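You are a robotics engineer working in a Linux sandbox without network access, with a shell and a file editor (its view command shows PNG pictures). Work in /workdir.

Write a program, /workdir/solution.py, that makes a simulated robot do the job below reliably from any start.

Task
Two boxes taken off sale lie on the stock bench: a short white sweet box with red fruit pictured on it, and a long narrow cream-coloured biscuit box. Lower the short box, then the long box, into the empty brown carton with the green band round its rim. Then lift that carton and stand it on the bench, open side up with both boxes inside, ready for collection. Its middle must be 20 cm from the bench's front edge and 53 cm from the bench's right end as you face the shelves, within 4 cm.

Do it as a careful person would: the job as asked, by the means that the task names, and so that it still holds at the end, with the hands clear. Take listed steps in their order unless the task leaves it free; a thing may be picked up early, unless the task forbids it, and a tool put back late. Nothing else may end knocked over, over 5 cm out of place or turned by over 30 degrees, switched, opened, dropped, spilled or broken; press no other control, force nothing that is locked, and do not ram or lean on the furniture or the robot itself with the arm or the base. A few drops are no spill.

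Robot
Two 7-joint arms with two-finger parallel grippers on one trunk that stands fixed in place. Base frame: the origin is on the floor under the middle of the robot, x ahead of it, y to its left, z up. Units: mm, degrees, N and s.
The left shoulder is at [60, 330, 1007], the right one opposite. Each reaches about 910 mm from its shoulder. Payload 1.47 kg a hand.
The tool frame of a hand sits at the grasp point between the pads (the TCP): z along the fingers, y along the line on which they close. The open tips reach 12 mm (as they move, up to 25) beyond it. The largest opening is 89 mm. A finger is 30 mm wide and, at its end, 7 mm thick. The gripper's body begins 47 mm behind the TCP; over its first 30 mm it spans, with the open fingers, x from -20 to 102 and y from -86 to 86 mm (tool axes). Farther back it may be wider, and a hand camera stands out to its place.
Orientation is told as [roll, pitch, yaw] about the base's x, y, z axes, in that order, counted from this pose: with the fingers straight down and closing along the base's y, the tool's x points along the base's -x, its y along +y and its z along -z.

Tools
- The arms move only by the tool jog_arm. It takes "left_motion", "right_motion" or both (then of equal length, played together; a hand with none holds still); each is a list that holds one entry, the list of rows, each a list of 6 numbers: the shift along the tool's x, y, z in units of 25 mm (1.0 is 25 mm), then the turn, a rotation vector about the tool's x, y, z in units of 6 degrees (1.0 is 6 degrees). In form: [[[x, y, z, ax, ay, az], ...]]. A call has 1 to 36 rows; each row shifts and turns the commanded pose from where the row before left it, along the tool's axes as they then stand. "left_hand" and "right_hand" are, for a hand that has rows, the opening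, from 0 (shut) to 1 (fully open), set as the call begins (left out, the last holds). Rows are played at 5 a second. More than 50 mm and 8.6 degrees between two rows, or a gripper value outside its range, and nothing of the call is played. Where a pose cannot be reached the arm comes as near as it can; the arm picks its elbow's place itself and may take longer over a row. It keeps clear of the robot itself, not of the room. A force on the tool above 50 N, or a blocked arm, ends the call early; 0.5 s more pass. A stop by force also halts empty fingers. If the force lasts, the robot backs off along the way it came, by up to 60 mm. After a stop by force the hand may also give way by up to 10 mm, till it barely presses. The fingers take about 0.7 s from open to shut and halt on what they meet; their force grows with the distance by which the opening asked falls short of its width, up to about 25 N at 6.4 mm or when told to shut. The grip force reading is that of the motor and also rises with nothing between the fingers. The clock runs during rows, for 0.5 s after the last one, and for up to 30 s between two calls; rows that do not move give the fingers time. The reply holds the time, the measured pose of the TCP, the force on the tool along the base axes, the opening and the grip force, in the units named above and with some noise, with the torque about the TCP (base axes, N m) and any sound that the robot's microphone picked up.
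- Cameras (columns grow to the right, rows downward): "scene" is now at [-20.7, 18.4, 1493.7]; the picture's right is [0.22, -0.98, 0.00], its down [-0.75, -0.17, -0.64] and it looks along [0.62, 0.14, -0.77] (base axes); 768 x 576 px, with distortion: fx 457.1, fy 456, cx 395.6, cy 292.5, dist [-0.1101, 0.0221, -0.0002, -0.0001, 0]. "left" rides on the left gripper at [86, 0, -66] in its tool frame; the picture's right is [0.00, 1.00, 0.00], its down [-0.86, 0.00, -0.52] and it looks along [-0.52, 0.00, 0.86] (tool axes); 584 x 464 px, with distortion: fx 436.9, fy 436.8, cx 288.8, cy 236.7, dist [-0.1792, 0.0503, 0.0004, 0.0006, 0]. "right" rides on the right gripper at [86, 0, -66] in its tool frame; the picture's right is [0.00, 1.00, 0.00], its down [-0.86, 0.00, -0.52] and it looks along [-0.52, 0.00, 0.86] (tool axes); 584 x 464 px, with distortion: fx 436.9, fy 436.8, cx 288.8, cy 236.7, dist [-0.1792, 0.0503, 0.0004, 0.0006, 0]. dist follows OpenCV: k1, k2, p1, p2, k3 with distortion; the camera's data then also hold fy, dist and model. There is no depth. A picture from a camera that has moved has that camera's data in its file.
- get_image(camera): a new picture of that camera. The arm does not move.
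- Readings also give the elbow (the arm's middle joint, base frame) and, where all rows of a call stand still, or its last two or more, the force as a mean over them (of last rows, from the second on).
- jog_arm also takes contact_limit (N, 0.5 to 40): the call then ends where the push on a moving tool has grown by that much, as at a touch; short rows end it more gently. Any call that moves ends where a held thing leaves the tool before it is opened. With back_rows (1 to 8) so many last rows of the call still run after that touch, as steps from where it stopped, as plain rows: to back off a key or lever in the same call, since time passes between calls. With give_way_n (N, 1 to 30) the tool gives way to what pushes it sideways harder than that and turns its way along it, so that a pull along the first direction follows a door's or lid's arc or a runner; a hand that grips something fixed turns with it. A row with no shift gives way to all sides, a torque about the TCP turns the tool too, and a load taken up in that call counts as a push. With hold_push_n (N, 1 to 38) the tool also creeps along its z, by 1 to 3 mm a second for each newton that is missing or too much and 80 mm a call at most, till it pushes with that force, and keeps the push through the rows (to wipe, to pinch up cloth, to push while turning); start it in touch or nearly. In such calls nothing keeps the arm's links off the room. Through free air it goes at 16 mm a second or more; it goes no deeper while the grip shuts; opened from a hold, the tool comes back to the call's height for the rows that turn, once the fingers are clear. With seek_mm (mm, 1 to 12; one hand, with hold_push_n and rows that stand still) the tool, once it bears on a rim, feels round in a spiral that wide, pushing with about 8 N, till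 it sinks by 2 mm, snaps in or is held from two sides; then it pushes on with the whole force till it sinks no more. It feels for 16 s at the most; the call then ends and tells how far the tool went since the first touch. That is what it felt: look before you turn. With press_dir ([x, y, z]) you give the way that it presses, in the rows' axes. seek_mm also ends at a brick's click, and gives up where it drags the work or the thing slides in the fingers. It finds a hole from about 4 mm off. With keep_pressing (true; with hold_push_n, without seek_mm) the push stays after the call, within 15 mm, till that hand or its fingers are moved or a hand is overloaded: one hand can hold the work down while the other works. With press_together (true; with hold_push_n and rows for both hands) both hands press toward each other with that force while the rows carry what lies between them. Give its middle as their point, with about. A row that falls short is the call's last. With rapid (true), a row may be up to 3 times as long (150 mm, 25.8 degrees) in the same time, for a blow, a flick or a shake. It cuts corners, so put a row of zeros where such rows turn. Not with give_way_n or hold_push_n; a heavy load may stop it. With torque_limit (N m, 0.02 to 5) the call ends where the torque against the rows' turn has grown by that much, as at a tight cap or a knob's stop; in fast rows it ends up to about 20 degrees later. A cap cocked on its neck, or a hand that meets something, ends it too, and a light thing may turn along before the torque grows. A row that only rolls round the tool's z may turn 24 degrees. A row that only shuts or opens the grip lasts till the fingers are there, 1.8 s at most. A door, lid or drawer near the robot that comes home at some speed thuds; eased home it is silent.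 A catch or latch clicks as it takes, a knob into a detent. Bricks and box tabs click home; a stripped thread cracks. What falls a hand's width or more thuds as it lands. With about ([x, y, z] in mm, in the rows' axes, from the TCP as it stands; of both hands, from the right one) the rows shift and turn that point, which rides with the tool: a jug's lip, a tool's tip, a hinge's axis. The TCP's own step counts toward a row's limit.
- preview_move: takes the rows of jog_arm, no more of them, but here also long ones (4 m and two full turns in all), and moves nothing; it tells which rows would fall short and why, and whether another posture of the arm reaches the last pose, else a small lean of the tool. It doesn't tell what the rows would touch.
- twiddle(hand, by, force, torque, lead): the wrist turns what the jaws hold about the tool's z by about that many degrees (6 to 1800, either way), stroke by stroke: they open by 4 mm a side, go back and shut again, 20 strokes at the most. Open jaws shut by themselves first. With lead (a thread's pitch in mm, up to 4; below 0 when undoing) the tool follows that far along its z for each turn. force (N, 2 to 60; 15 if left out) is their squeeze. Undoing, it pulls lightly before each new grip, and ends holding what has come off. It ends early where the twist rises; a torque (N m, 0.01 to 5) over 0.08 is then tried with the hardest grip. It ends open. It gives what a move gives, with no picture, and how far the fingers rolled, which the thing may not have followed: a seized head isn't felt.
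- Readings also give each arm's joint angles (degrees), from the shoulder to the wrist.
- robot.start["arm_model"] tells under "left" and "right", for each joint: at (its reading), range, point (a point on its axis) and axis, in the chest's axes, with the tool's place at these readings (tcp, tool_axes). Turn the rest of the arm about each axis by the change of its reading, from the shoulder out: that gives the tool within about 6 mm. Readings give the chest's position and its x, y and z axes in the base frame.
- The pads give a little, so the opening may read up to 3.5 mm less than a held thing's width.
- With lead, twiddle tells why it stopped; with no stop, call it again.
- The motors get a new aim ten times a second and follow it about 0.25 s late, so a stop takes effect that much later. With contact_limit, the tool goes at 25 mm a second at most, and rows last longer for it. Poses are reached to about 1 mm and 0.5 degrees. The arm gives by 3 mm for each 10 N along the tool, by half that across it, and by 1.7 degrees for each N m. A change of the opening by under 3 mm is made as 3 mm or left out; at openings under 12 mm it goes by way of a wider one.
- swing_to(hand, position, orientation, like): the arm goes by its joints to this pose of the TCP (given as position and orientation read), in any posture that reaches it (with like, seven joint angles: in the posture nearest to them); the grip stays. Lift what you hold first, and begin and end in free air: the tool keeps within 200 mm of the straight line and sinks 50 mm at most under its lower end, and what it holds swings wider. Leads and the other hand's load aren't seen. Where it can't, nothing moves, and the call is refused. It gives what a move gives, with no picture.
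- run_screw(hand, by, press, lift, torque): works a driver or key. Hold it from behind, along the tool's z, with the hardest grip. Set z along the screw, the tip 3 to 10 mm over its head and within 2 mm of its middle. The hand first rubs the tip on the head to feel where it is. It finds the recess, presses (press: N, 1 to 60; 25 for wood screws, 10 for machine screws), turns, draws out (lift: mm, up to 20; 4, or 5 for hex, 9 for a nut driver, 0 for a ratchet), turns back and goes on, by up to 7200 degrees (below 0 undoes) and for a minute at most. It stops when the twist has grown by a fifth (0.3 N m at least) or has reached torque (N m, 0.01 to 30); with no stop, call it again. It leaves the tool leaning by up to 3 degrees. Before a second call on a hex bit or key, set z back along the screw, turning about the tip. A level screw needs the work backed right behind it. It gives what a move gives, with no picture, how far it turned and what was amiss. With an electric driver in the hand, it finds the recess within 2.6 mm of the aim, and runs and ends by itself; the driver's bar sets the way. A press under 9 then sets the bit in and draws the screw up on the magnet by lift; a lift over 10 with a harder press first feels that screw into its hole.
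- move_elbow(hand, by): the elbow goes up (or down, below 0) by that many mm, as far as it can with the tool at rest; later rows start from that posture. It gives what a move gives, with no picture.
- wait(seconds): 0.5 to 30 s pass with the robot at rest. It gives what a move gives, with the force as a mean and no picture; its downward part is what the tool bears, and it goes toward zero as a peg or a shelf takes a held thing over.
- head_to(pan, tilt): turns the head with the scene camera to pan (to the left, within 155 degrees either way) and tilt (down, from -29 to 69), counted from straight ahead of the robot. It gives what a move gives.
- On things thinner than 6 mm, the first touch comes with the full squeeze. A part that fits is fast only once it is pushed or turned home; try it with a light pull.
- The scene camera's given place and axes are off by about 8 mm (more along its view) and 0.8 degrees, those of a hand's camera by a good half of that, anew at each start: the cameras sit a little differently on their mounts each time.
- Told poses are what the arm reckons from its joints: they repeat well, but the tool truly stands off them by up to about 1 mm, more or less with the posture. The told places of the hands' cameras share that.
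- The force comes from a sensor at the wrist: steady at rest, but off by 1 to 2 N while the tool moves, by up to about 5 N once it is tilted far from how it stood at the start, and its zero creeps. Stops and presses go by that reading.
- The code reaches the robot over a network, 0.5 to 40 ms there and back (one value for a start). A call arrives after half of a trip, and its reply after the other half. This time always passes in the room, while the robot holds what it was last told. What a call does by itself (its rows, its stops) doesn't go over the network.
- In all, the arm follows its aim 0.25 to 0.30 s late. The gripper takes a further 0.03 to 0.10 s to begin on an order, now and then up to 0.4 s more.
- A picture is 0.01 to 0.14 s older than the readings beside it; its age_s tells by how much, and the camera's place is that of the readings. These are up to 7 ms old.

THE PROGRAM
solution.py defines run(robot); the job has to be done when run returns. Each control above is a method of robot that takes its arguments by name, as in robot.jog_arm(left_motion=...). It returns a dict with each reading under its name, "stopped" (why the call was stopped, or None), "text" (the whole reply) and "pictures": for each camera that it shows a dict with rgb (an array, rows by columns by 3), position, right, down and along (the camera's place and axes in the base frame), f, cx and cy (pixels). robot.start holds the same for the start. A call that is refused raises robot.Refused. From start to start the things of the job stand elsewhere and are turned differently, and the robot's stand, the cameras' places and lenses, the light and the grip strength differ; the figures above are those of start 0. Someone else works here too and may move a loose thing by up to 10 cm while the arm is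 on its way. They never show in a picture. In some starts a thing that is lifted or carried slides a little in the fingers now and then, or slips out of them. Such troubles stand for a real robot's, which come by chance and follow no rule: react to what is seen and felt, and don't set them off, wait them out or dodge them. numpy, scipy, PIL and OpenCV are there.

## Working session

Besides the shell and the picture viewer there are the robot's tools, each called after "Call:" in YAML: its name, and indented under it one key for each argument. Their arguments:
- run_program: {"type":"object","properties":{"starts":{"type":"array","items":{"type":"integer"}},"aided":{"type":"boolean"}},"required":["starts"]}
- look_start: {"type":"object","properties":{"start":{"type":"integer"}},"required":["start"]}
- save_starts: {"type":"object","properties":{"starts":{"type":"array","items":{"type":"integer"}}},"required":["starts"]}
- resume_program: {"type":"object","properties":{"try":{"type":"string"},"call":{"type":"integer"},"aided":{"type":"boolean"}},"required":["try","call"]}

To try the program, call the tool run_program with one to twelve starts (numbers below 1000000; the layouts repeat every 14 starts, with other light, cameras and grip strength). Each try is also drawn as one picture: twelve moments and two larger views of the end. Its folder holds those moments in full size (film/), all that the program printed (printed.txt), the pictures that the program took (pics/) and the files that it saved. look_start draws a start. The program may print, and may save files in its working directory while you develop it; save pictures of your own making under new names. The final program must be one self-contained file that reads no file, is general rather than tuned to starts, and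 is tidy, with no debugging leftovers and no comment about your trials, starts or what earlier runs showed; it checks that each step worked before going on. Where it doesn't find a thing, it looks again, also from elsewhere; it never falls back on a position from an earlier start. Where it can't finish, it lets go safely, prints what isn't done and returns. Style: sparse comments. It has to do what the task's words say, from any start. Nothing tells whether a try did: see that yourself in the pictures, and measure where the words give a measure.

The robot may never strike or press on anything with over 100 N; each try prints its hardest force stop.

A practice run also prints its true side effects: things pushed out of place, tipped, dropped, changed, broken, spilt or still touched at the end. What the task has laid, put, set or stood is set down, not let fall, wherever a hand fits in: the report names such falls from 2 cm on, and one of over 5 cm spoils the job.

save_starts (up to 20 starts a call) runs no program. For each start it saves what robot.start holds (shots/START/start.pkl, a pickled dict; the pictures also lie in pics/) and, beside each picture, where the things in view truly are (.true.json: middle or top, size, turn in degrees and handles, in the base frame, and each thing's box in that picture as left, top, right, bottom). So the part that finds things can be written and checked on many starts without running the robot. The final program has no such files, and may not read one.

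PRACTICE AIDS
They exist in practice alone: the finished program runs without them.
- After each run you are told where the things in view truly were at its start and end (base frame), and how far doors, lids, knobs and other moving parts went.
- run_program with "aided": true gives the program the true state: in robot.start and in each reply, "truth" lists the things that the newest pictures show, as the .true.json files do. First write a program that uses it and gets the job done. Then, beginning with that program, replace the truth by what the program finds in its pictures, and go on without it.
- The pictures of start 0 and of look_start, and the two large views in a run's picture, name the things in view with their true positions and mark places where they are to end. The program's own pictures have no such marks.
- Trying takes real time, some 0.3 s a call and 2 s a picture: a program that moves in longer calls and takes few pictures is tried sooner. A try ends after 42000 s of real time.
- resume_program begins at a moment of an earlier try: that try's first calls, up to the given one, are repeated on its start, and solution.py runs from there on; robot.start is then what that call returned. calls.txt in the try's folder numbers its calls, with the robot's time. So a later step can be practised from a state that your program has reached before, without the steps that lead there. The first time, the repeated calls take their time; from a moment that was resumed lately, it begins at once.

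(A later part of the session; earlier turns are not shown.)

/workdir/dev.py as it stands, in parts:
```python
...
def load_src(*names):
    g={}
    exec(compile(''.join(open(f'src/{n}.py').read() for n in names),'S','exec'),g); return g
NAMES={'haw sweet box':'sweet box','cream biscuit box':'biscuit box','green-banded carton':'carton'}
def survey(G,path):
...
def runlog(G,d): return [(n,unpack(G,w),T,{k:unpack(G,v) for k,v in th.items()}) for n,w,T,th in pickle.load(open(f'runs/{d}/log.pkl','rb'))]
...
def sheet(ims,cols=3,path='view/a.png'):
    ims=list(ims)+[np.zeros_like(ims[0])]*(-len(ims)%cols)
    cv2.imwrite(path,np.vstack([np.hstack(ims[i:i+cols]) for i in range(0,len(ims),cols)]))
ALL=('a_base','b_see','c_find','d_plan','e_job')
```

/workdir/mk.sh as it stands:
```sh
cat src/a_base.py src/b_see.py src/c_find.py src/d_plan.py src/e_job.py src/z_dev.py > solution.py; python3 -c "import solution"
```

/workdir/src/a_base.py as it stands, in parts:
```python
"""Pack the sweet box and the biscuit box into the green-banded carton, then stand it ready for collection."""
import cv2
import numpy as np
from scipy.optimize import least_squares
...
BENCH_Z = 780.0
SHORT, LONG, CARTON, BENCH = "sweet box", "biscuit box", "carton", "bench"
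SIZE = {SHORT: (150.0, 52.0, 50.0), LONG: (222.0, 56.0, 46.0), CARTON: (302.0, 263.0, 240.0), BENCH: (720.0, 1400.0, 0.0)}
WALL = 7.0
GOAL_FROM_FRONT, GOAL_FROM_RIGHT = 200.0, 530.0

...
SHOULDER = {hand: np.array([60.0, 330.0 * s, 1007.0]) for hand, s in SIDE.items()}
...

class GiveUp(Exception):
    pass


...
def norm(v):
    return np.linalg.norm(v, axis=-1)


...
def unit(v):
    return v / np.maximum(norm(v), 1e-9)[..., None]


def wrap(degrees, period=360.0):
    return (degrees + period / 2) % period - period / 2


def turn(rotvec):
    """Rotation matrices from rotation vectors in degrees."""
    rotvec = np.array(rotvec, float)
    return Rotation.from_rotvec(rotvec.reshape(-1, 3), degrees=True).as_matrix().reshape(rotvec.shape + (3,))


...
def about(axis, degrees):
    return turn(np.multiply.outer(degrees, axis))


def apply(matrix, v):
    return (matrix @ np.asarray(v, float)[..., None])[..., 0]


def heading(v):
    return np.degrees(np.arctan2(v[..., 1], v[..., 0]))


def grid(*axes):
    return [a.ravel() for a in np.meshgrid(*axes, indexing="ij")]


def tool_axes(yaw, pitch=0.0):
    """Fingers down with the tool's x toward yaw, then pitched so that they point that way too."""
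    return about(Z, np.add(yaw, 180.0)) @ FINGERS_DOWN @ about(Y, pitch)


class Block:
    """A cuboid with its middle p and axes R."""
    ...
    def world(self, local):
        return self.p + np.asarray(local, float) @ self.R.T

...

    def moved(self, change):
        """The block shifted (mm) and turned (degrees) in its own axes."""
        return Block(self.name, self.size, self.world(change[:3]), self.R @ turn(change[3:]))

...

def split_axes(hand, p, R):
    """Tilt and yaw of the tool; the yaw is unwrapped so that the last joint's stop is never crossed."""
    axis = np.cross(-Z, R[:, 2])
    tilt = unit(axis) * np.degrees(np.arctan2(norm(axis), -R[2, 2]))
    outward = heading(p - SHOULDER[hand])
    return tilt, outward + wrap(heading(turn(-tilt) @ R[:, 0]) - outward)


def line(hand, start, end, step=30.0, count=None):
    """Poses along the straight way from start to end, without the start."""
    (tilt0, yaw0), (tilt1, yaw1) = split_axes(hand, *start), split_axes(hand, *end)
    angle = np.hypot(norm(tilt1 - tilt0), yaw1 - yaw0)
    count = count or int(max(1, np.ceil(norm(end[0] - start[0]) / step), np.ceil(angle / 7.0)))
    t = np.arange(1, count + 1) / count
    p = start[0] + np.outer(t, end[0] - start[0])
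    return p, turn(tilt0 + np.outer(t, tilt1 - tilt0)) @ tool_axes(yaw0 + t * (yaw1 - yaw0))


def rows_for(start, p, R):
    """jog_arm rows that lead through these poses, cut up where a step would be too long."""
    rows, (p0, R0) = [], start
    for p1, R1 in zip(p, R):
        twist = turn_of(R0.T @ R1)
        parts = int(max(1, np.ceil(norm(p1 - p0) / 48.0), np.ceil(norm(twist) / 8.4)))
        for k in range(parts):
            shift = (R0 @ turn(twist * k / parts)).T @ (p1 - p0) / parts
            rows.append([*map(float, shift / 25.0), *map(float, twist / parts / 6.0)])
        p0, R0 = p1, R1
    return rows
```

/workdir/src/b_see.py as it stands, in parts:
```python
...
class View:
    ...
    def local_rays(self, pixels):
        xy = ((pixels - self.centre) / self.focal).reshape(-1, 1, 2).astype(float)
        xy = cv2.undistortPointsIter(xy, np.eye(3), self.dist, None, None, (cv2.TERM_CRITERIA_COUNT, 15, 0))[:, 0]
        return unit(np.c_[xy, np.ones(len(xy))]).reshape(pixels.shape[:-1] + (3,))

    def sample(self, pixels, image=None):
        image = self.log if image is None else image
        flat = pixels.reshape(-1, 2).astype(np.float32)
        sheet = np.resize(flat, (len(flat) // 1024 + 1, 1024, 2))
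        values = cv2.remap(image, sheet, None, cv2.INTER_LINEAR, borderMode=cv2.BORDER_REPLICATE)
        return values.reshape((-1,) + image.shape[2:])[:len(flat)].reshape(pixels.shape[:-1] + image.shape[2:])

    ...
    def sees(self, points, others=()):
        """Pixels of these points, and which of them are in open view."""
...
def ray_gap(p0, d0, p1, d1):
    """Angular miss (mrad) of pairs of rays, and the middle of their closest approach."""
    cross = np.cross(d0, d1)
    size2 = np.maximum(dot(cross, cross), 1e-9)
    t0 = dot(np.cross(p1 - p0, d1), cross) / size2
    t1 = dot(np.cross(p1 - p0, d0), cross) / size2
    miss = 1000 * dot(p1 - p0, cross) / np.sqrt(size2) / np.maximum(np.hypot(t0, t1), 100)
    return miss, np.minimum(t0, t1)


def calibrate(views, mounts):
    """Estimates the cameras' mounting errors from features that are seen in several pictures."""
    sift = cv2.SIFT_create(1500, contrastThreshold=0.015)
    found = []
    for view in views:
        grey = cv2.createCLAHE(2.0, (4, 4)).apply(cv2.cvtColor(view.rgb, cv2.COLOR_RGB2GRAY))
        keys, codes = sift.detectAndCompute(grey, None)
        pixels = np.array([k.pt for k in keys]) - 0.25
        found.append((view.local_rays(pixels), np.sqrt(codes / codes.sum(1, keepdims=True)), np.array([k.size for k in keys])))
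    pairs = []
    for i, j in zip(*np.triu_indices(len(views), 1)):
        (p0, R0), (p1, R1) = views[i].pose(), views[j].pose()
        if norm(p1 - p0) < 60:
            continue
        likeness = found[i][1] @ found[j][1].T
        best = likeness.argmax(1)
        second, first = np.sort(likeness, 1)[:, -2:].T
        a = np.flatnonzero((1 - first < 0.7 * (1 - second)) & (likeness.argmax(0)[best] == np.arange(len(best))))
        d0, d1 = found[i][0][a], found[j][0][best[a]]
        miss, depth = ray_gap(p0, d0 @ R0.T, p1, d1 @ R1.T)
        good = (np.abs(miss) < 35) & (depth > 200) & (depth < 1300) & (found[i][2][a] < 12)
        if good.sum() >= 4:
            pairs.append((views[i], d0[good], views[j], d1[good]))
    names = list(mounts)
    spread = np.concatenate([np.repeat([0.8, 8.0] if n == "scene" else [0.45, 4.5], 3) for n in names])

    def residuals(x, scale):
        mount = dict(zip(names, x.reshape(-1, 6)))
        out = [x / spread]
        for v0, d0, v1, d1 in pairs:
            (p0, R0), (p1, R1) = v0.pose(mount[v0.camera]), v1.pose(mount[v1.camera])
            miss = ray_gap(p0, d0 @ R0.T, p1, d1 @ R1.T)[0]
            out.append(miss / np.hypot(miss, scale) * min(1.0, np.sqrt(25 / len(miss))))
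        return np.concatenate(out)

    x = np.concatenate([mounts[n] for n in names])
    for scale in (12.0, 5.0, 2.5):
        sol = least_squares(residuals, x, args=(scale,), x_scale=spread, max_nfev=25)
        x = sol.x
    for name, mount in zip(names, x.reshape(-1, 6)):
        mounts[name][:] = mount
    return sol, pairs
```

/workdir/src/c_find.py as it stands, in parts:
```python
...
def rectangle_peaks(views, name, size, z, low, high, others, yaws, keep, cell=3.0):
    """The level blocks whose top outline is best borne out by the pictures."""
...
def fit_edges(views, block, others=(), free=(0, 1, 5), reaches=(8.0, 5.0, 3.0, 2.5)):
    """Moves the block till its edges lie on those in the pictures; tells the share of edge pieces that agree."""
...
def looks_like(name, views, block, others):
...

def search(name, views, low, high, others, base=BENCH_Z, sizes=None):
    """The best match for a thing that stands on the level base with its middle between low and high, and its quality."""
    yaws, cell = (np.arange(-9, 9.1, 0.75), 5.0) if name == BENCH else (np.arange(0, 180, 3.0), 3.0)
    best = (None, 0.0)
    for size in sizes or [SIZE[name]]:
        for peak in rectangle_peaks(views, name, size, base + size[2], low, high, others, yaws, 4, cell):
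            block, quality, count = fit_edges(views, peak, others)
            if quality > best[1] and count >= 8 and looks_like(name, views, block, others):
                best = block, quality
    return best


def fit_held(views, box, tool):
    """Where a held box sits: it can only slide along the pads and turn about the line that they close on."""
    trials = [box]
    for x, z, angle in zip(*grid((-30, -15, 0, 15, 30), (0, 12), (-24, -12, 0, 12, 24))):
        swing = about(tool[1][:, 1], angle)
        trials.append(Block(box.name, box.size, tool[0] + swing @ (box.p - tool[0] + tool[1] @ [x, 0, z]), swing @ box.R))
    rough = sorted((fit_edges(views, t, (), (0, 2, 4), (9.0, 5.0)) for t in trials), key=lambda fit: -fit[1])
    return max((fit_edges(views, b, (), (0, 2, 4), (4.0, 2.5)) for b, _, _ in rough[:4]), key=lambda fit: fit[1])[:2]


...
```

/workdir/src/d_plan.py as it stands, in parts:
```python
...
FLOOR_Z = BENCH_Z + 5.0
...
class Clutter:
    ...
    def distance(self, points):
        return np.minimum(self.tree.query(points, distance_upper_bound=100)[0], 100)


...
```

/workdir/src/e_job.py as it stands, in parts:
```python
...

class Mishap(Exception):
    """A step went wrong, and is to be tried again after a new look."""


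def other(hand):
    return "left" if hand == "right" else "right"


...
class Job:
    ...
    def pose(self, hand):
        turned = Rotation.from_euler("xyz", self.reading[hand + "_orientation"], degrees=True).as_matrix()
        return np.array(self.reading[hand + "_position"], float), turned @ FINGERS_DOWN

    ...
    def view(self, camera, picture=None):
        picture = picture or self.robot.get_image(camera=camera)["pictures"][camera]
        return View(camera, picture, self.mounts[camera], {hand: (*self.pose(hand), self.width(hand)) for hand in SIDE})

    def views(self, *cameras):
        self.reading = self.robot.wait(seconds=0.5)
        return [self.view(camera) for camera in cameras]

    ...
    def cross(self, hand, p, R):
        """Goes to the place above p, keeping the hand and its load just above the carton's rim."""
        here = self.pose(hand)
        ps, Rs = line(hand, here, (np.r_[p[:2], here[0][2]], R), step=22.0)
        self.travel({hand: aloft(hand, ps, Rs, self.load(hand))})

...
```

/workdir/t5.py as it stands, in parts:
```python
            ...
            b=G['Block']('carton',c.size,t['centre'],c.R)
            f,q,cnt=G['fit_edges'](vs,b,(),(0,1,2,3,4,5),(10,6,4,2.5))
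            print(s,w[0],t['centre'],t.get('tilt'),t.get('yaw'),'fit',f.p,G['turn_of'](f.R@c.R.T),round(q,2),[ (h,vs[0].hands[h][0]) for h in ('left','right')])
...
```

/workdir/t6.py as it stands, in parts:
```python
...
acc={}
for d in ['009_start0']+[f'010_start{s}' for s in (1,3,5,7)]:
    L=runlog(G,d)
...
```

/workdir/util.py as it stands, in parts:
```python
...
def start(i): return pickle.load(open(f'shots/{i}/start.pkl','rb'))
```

View /workdir/view/a.png

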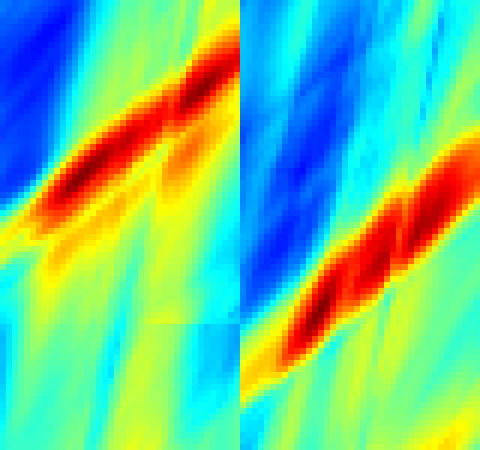

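```bash
cd /workdir && cat > t7.py <<'EOF'
from dev import *
np.set_printoptions(precision=1,suppress=True,linewidth=200)
G=load_src(*ALL); ims=[]; grid=G['grid']
for d in ['009_start0']+[f'010_start{s}' for s in (1,2,3,4,5,6,7)]:
    L=runlog(G,d); k=0
    for n,w,T,th in L:
        if w[0]=='gripped' and n<100:
            name=['sweet box','biscuit box'][k]; k+=1; b=th[name]; out=[]
            for ch in ([0,0,0,0,0,0],[30,0,0,0,0,0],[-30,0,0,0,0,0],[0,25,0,0,0,0],[0,54,0,0,0,0],[70,60,0,0,0,0]):
                b2=b.moved(np.array(ch,float))
                f,q,c=G['fit_edges'](w[1],b2,[th['carton']]); out.append('%.2f/%d/%.0f'%(q,c,np.linalg.norm(f.p-b2.p)))
            print(d,name[:5],out)
        if w[0]=='find' and w[1]!='carton' and len(w[4])==2 and w[4][0].pose()[0][2]>1350 and (w[1]=='biscuit box' or n<60):
            v=w[4][0]; c=th['carton']; half=c.size[:2]/2-16
            us,vs=np.arange(-half[0],half[0],2.),np.arange(-half[1],half[1],2.)
            P=c.world(np.stack(grid(us,vs,[833-900.]),1)); px,seen=v.sees(P,[c]); lg=v.sample(px)
            bl=lg[:,2]-np.percentile(lg[seen,2],40)
            a=v.sample(px,v.rgb)[:,::-1].reshape(len(us),len(vs),3)
            m=cv2.applyColorMap(np.clip((bl+.5)*128,0,255).astype(np.uint8).reshape(len(us),len(vs)),cv2.COLORMAP_JET)*seen.reshape(len(us),len(vs),1)
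            m2=np.repeat(((bl>.5)*255*seen).reshape(len(us),len(vs),1),3,2)
            ims.append(np.hstack([a,m,m2]).astype(np.uint8))
sheet(ims,4)
EOF
python3 t7.py
```

```text
009_start0 sweet ['0.65/18/1', '0.46/15/7', '0.49/8/7', '0.42/24/4', '0.17/31/3', '0.07/21/4']
009_start0 biscu ['0.65/23/1', '0.44/23/3', '0.38/25/1', '0.44/30/2', '0.28/39/3', '0.13/33/6']
010_start1 sweet ['0.69/16/0', '0.40/15/1', '0.43/23/1', '0.44/22/3', '0.27/28/3', '0.23/12/8']
010_start1 biscu ['0.72/21/1', '0.51/21/4', '0.50/24/1', '0.37/34/2', '0.31/36/3', '0.19/34/2']
010_start2 sweet ['0.83/20/0', '0.28/23/0', '0.37/12/4', '0.31/22/2', '0.23/30/2', '0.07/26/4']
010_start2 biscu ['0.64/16/2', '0.48/16/1', '0.41/19/6', '0.40/21/3', '0.38/23/4', '0.47/11/4']
010_start3 sweet ['0.63/14/1', '0.43/21/4', '0.32/7/3', '0.37/19/3', '0.23/19/3', '0.12/22/6']
010_start3 biscu ['0.69/17/2', '0.58/14/5', '0.48/22/1', '0.48/22/4', '0.35/23/2', '0.19/11/5']
010_start4 sweet ['0.64/8/1', '0.37/6/5', '0.22/11/4', '0.41/13/4', '0.18/27/2', '0.14/19/18']
010_start5 sweet ['0.65/14/2', '0.32/19/8', '0.64/6/6', '0.44/19/1', '0.36/21/6', '0.13/22/7']
010_start5 biscu ['0.88/14/1', '0.75/14/2', '0.65/18/2', '0.51/17/1', '0.52/20/4', '0.46/13/6']
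010_start7 sweet ['0.52/24/0', '0.25/19/1', '0.22/24/2', '0.27/22/1', '0.28/26/1', '0.06/23/5']
010_start7 biscu ['0.52/20/0', '0.43/25/1', '0.32/17/5', '0.42/23/3', '0.22/27/3', '0.09/35/5']
```

View /workdir/view/a.png

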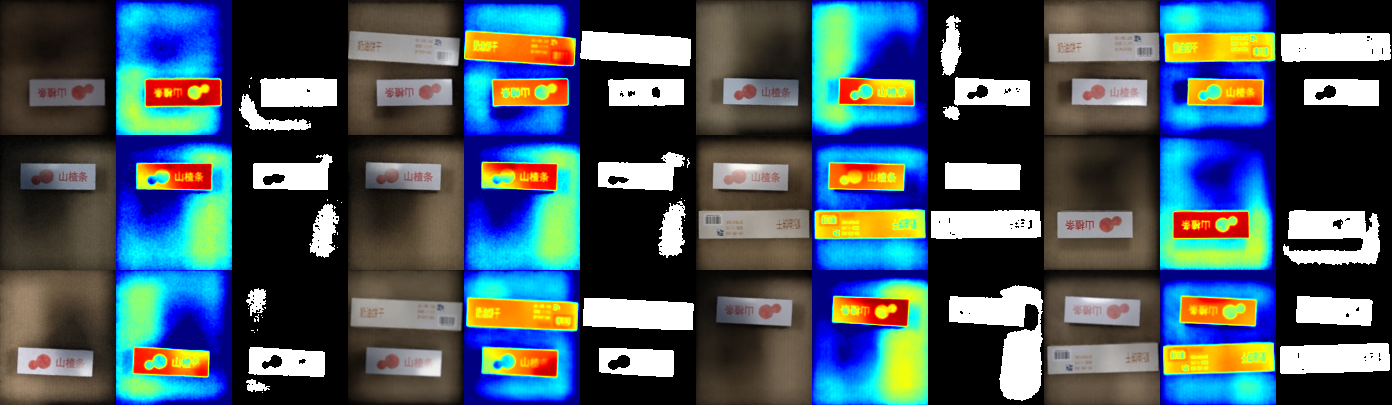

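```bash
cd /workdir && cat > t7.py <<'EOF'
from dev import *
np.set_printoptions(precision=1,suppress=True,linewidth=200)
G=load_src(*ALL); ims=[]; grid=G['grid']
for d in ['009_start0']+[f'010_start{s}' for s in (1,2,3,4,5,6,7)]:
    L=runlog(G,d); k=0
    for n,w,T,th in L:
        if w[0]=='find' and w[1]!='carton' and len(w[4])==2 and w[4][0].pose()[0][2]>1350 and (w[1]=='biscuit box' or n<60):
            v=w[4][0]; c=th['carton']; half=c.size[:2]/2-16
            us,vs=np.arange(-half[0],half[0],2.),np.arange(-half[1],half[1],2.)
            P=c.world(np.stack(grid(us,vs,[833-900.]),1)); px,seen=v.sees(P,[c]); lg=v.sample(px,cv2.GaussianBlur(v.log,(0,0),1.0))
            bl=lg[:,2]-0.85*lg[:,0]; bl-=np.percentile(bl[seen],40)
            a=v.sample(px,v.rgb)[:,::-1].reshape(len(us),len(vs),3)
            m=cv2.applyColorMap(np.clip((bl+.2)*320,0,255).astype(np.uint8).reshape(len(us),len(vs)),cv2.COLORMAP_JET)*seen.reshape(len(us),len(vs),1)
            m2=np.repeat(((bl>.16)*255*seen).reshape(len(us),len(vs),1),3,2)
            ims.append(np.hstack([a,m,m2]).astype(np.uint8))
sheet(ims,4)
EOF
python3 t7.py
```

```text
(no output)
```

View /workdir/view/a.png

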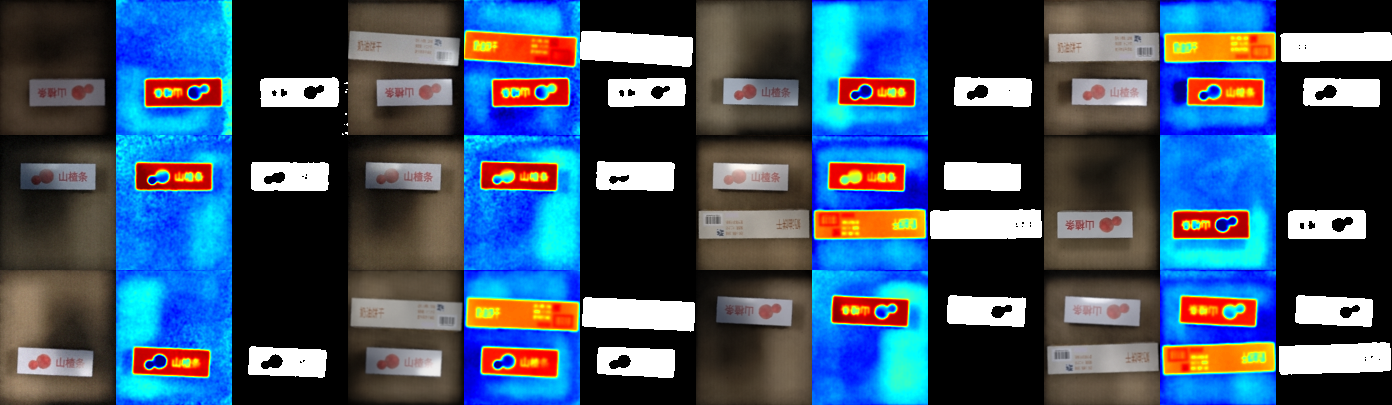

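```bash
cd /workdir && mkdir -p bak && cp -r src bak/src_v1 && python3 - <<'EOF'
import re
def sub(path, old, new, count=1):
    s=open(path).read(); assert old in s, (path, old[:60]); open(path,'w').write(s.replace(old,new,count))
A,B,C,D='src/a_base.py','src/b_see.py','src/c_find.py','src/d_plan.py'
sub(A,'WALL = 7.0\n','WALL, FLAP_LEAN, FLAP_LENGTH = 7.0, 6.0, 130.0\n')
sub(A,'''class GiveUp(Exception):
    pass
''','''class Mishap(Exception):
    """A step went wrong, and is to be tried again after a new look."""


class GiveUp(Exception):
    """The job cannot be finished."""
''')
s=open(A).read()
i,j=s.index('def split_axes'),s.index('def rows_for')
s=s[:i]+'''def split_axes(hand, p, R):
    """Tilt and yaw of the tool; the yaw counts from the arm's direction, so that the last joint's stop lies at 180."""
    axis = np.cross(-Z, R[..., 2])
    tilt = unit(axis) * np.degrees(np.arctan2(norm(axis), -R[..., 2, 2]))[..., None]
    return tilt, wrap(heading(apply(turn(-tilt), R[..., 0])) - heading(p - SHOULDER[hand]))


def line(hand, start, end, step=30.0, count=None, lag=1.0):
    """Poses along the straight way from start to end, without the start. With lag over 1 the hand turns late."""
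    (tilt0, yaw0), (tilt1, yaw1) = split_axes(hand, *start), split_axes(hand, *end)
    angle = np.hypot(norm(tilt1 - tilt0), yaw1 - yaw0)
    count = count or int(max(1, np.ceil(norm(end[0] - start[0]) / step), np.ceil(angle / 7.0)))
    t = np.arange(1, count + 1) / count
    p = start[0] + np.outer(t, end[0] - start[0])
    return p, turn(tilt0 + np.outer(t, tilt1 - tilt0)) @ tool_axes(heading(p - SHOULDER[hand]) + yaw0 + t ** lag * (yaw1 - yaw0))


'''+s[j:]
open(A,'w').write(s)
sub(A,'''    def moved(self, change):''','''    def seen_from(self, p, R):
        """The block in the frame with origin p and axes R."""
        return Block(self.name, self.size, (self.p - p) @ R, R.T @ self.R)

    def fixed_to(self, p, R):
        """The reverse of seen_from."""
        return Block(self.name, self.size, p + R @ self.p, R @ self.R)

    def moved(self, change):''')

sub(B,'"""Angular miss (mrad) of pairs of rays, and the middle of their closest approach."""','"""Angular miss (mrad) of pairs of rays, and how far away they pass each other."""')
sub(B,'''        keys, codes = sift.detectAndCompute(grey, None)
        pixels = np.array([k.pt for k in keys]) - 0.25
        found.append((view.local_rays(pixels), np.sqrt(codes / codes.sum(1, keepdims=True)), np.array([k.size for k in keys])))
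    pairs = []
    for i, j in zip(*np.triu_indices(len(views), 1)):
        (p0, R0), (p1, R1) = views[i].pose(), views[j].pose()
        if norm(p1 - p0) < 60:
            continue
        likeness = found[i][1] @ found[j][1].T
        best = likeness.argmax(1)
        second, first = np.sort(likeness, 1)[:, -2:].T
        a = np.flatnonzero((1 - first < 0.7 * (1 - second)) & (likeness.argmax(0)[best] == np.arange(len(best))))
        d0, d1 = found[i][0][a], found[j][0][best[a]]
        miss, depth = ray_gap(p0, d0 @ R0.T, p1, d1 @ R1.T)
        good = (np.abs(miss) < 35) & (depth > 200) & (depth < 1300) & (found[i][2][a] < 12)
        if good.sum() >= 4:
            pairs.append((views[i], d0[good], views[j], d1[good]))
''','''        keys, codes = sift.detectAndCompute(grey, None)
        if len(keys) >= 10:
            rays = view.local_rays(np.array([k.pt for k in keys]) - 0.25)
            found.append((view, rays, np.sqrt(codes / codes.sum(1, keepdims=True)), np.array([k.size for k in keys])))
    pairs = []
    for (v0, rays0, codes0, sizes), (v1, rays1, codes1, _) in combinations(found, 2):
        (p0, R0), (p1, R1) = v0.pose(), v1.pose()
        if norm(p1 - p0) < 60:
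            continue
        likeness = codes0 @ codes1.T
        best = likeness.argmax(1)
        second, first = np.sort(likeness, 1)[:, -2:].T
        a = np.flatnonzero((1 - first < 0.7 * (1 - second)) & (likeness.argmax(0)[best] == np.arange(len(best))))
        d0, d1 = rays0[a], rays1[best[a]]
        miss, depth = ray_gap(p0, d0 @ R0.T, p1, d1 @ R1.T)
        good = (np.abs(miss) < 35) & (depth > 200) & (depth < 1300) & (sizes[a] < 12)
        if good.sum() >= 4:
            pairs.append((v0, d0[good], v1, d1[good]))
''')
sub(B,'''        sol = least_squares(residuals, x, args=(scale,), x_scale=spread, max_nfev=25)
        x = sol.x
''','''        x = least_squares(residuals, x, args=(scale,), x_scale=spread, max_nfev=25).x
''')
sub(B,'    return sol, pairs\n','')
sub(A,'import cv2\n','from itertools import combinations\n\nimport cv2\n')

s=open(C).read()
i,j=s.index('def search('),s.index('def fit_held')
s=s[:i]+'''def search(name, sizes, views, low, high, others):
    """The best match for a thing that stands on the bench with its middle between low and high, and its quality."""
    yaws, cell = (np.arange(-9, 9.1, 0.75), 5.0) if name == BENCH else (np.arange(0, 180, 3.0), 3.0)
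    best = (None, 0.0)
    for size in sizes:
        for peak in rectangle_peaks(views, name, size, BENCH_Z + size[2], low, high, others, yaws, 4, cell):
            block, quality, count = fit_edges(views, peak, others)
            apart = name == BENCH or all(thing.distance(block.p) > 10 for thing in others)
            if quality > best[1] and count >= 8 and apart and looks_like(name, views, block, others):
                best = block, quality
    return best


def pale_block(name, view, carton, inside, cell=3.0):
    """The bounds of a further pale thing in the brown carton, however it lies there."""
    us, vs = [np.arange(-half, half, cell) for half in carton.size[:2] / 2 - 18]
    z = FLOOR_Z + SIZE[name][2]
    points = carton.world(np.stack(np.broadcast_arrays(us[:, None], vs, z - carton.p[2]), -1))
    pixels, seen = view.sees(points, [carton])
    if seen.mean() < 0.5:
        return None
    colour = view.sample(pixels, cv2.GaussianBlur(view.log, (0, 0), 1.0))
    paleness = colour[..., 2] - 0.85 * colour[..., 0]
    pale = (seen & (paleness > np.percentile(paleness[seen], 35) + 0.16)).astype(np.uint8)
    pale = cv2.morphologyEx(pale, cv2.MORPH_OPEN, np.ones((3, 3)))
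    if pale.sum() * cell ** 2 < sum(np.prod(box.size[:2]) for box in inside) + 0.25 * np.prod(SIZE[name][:2]):
        return None
    _, labels = cv2.connectedComponents(cv2.dilate(pale, np.ones((3, 3))))
    new = (pale > 0) & np.all([box.distance(points) > 8 for box in inside], 0)
    new = new if new.any() else pale > 0
    patch = points[new & (labels == np.bincount(labels[new]).argmax())]
    (x, y), (length, width), angle = cv2.minAreaRect(patch[:, :2].astype(np.float32))
    return Block(name, (length + cell, width + cell, z - FLOOR_Z), (x, y, (z + FLOOR_Z) / 2), about(Z, angle))


'''+s[j:]
open(C,'w').write(s)
sub(A,'GOAL_FROM_FRONT,','RIM_Z, FLOOR_Z = BENCH_Z + SIZE[CARTON][2], BENCH_Z + 5.0\nGOAL_FROM_FRONT,')
EOF
cat t4.py | cut -c1-240
```

```text
from dev import *
import sys
np.set_printoptions(precision=1,suppress=True,linewidth=200)
G=load_src('a_base','b_see','c_find','d_plan'); globals().update(G)
BX={0:(767,-50),1:(767,0),2:(817,-50),3:(767,0),4:(717,-50),5:(767,-100),6:(767,0),7:(767,-50),8:(717,0),9:(767,-100),10:(767,-50),11:(817,0),12:(767,-50),13:(767,-50)}
def layout(i):
    T={NAMES.get(k,k):v for k,v in util.truth(i).items()}
    return {n:Block(n,SIZE[n],T[n]['centre'],about(Z,T[n]['yaw']+(0 if n==LONG else 90))) for n in(SHORT,LONG,CARTON)}
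PS=list(zip(*grid(PITCHES,SHIFTS)))
if __name__=='__main__':
  for i in range(14):
    t0=time.time(); W=layout(i); c=W[CARTON]; inside=[]; out=''
    for name,hand in((SHORT,'right'),(LONG,'left')):
        b=W[name]; pc,p,R,roll=pick_options(hand,b,[c])
        tab,mid,yaws=placement_table(hand,b.size,c)
        comp=company_risk(b.size,mid,yaws,c,inside,('left',np.array(SIZE[LONG])) if name==SHORT else None)
        tot=pc[:,None]+tab+comp; g,s=np.unravel_index(tot.argmin(),tot.shape)
        out+=' | pick %.0f place %.0f comp %.0f p%d s%d r%d uv%s %s'%(pc[g],tab[g,s],comp[s],*PS[g],roll[g],c.local(mid[s])[:2].round(),'AB'[round((yaws[s]-c.yaw)/90)%2==0])
        inside=[Block(name,b.size,mid[s],about(Z,yaws[s]))]
    cost,grips,spin=rim_grips(c,np.array([BX[i][0]-160,BX[i][1]-150,900.]),Clutter(np.zeros((0,3))),55)
    print(i,out,'| carry %.0f spin %s'%(cost,spin),round(time.time()-t0,1))
```

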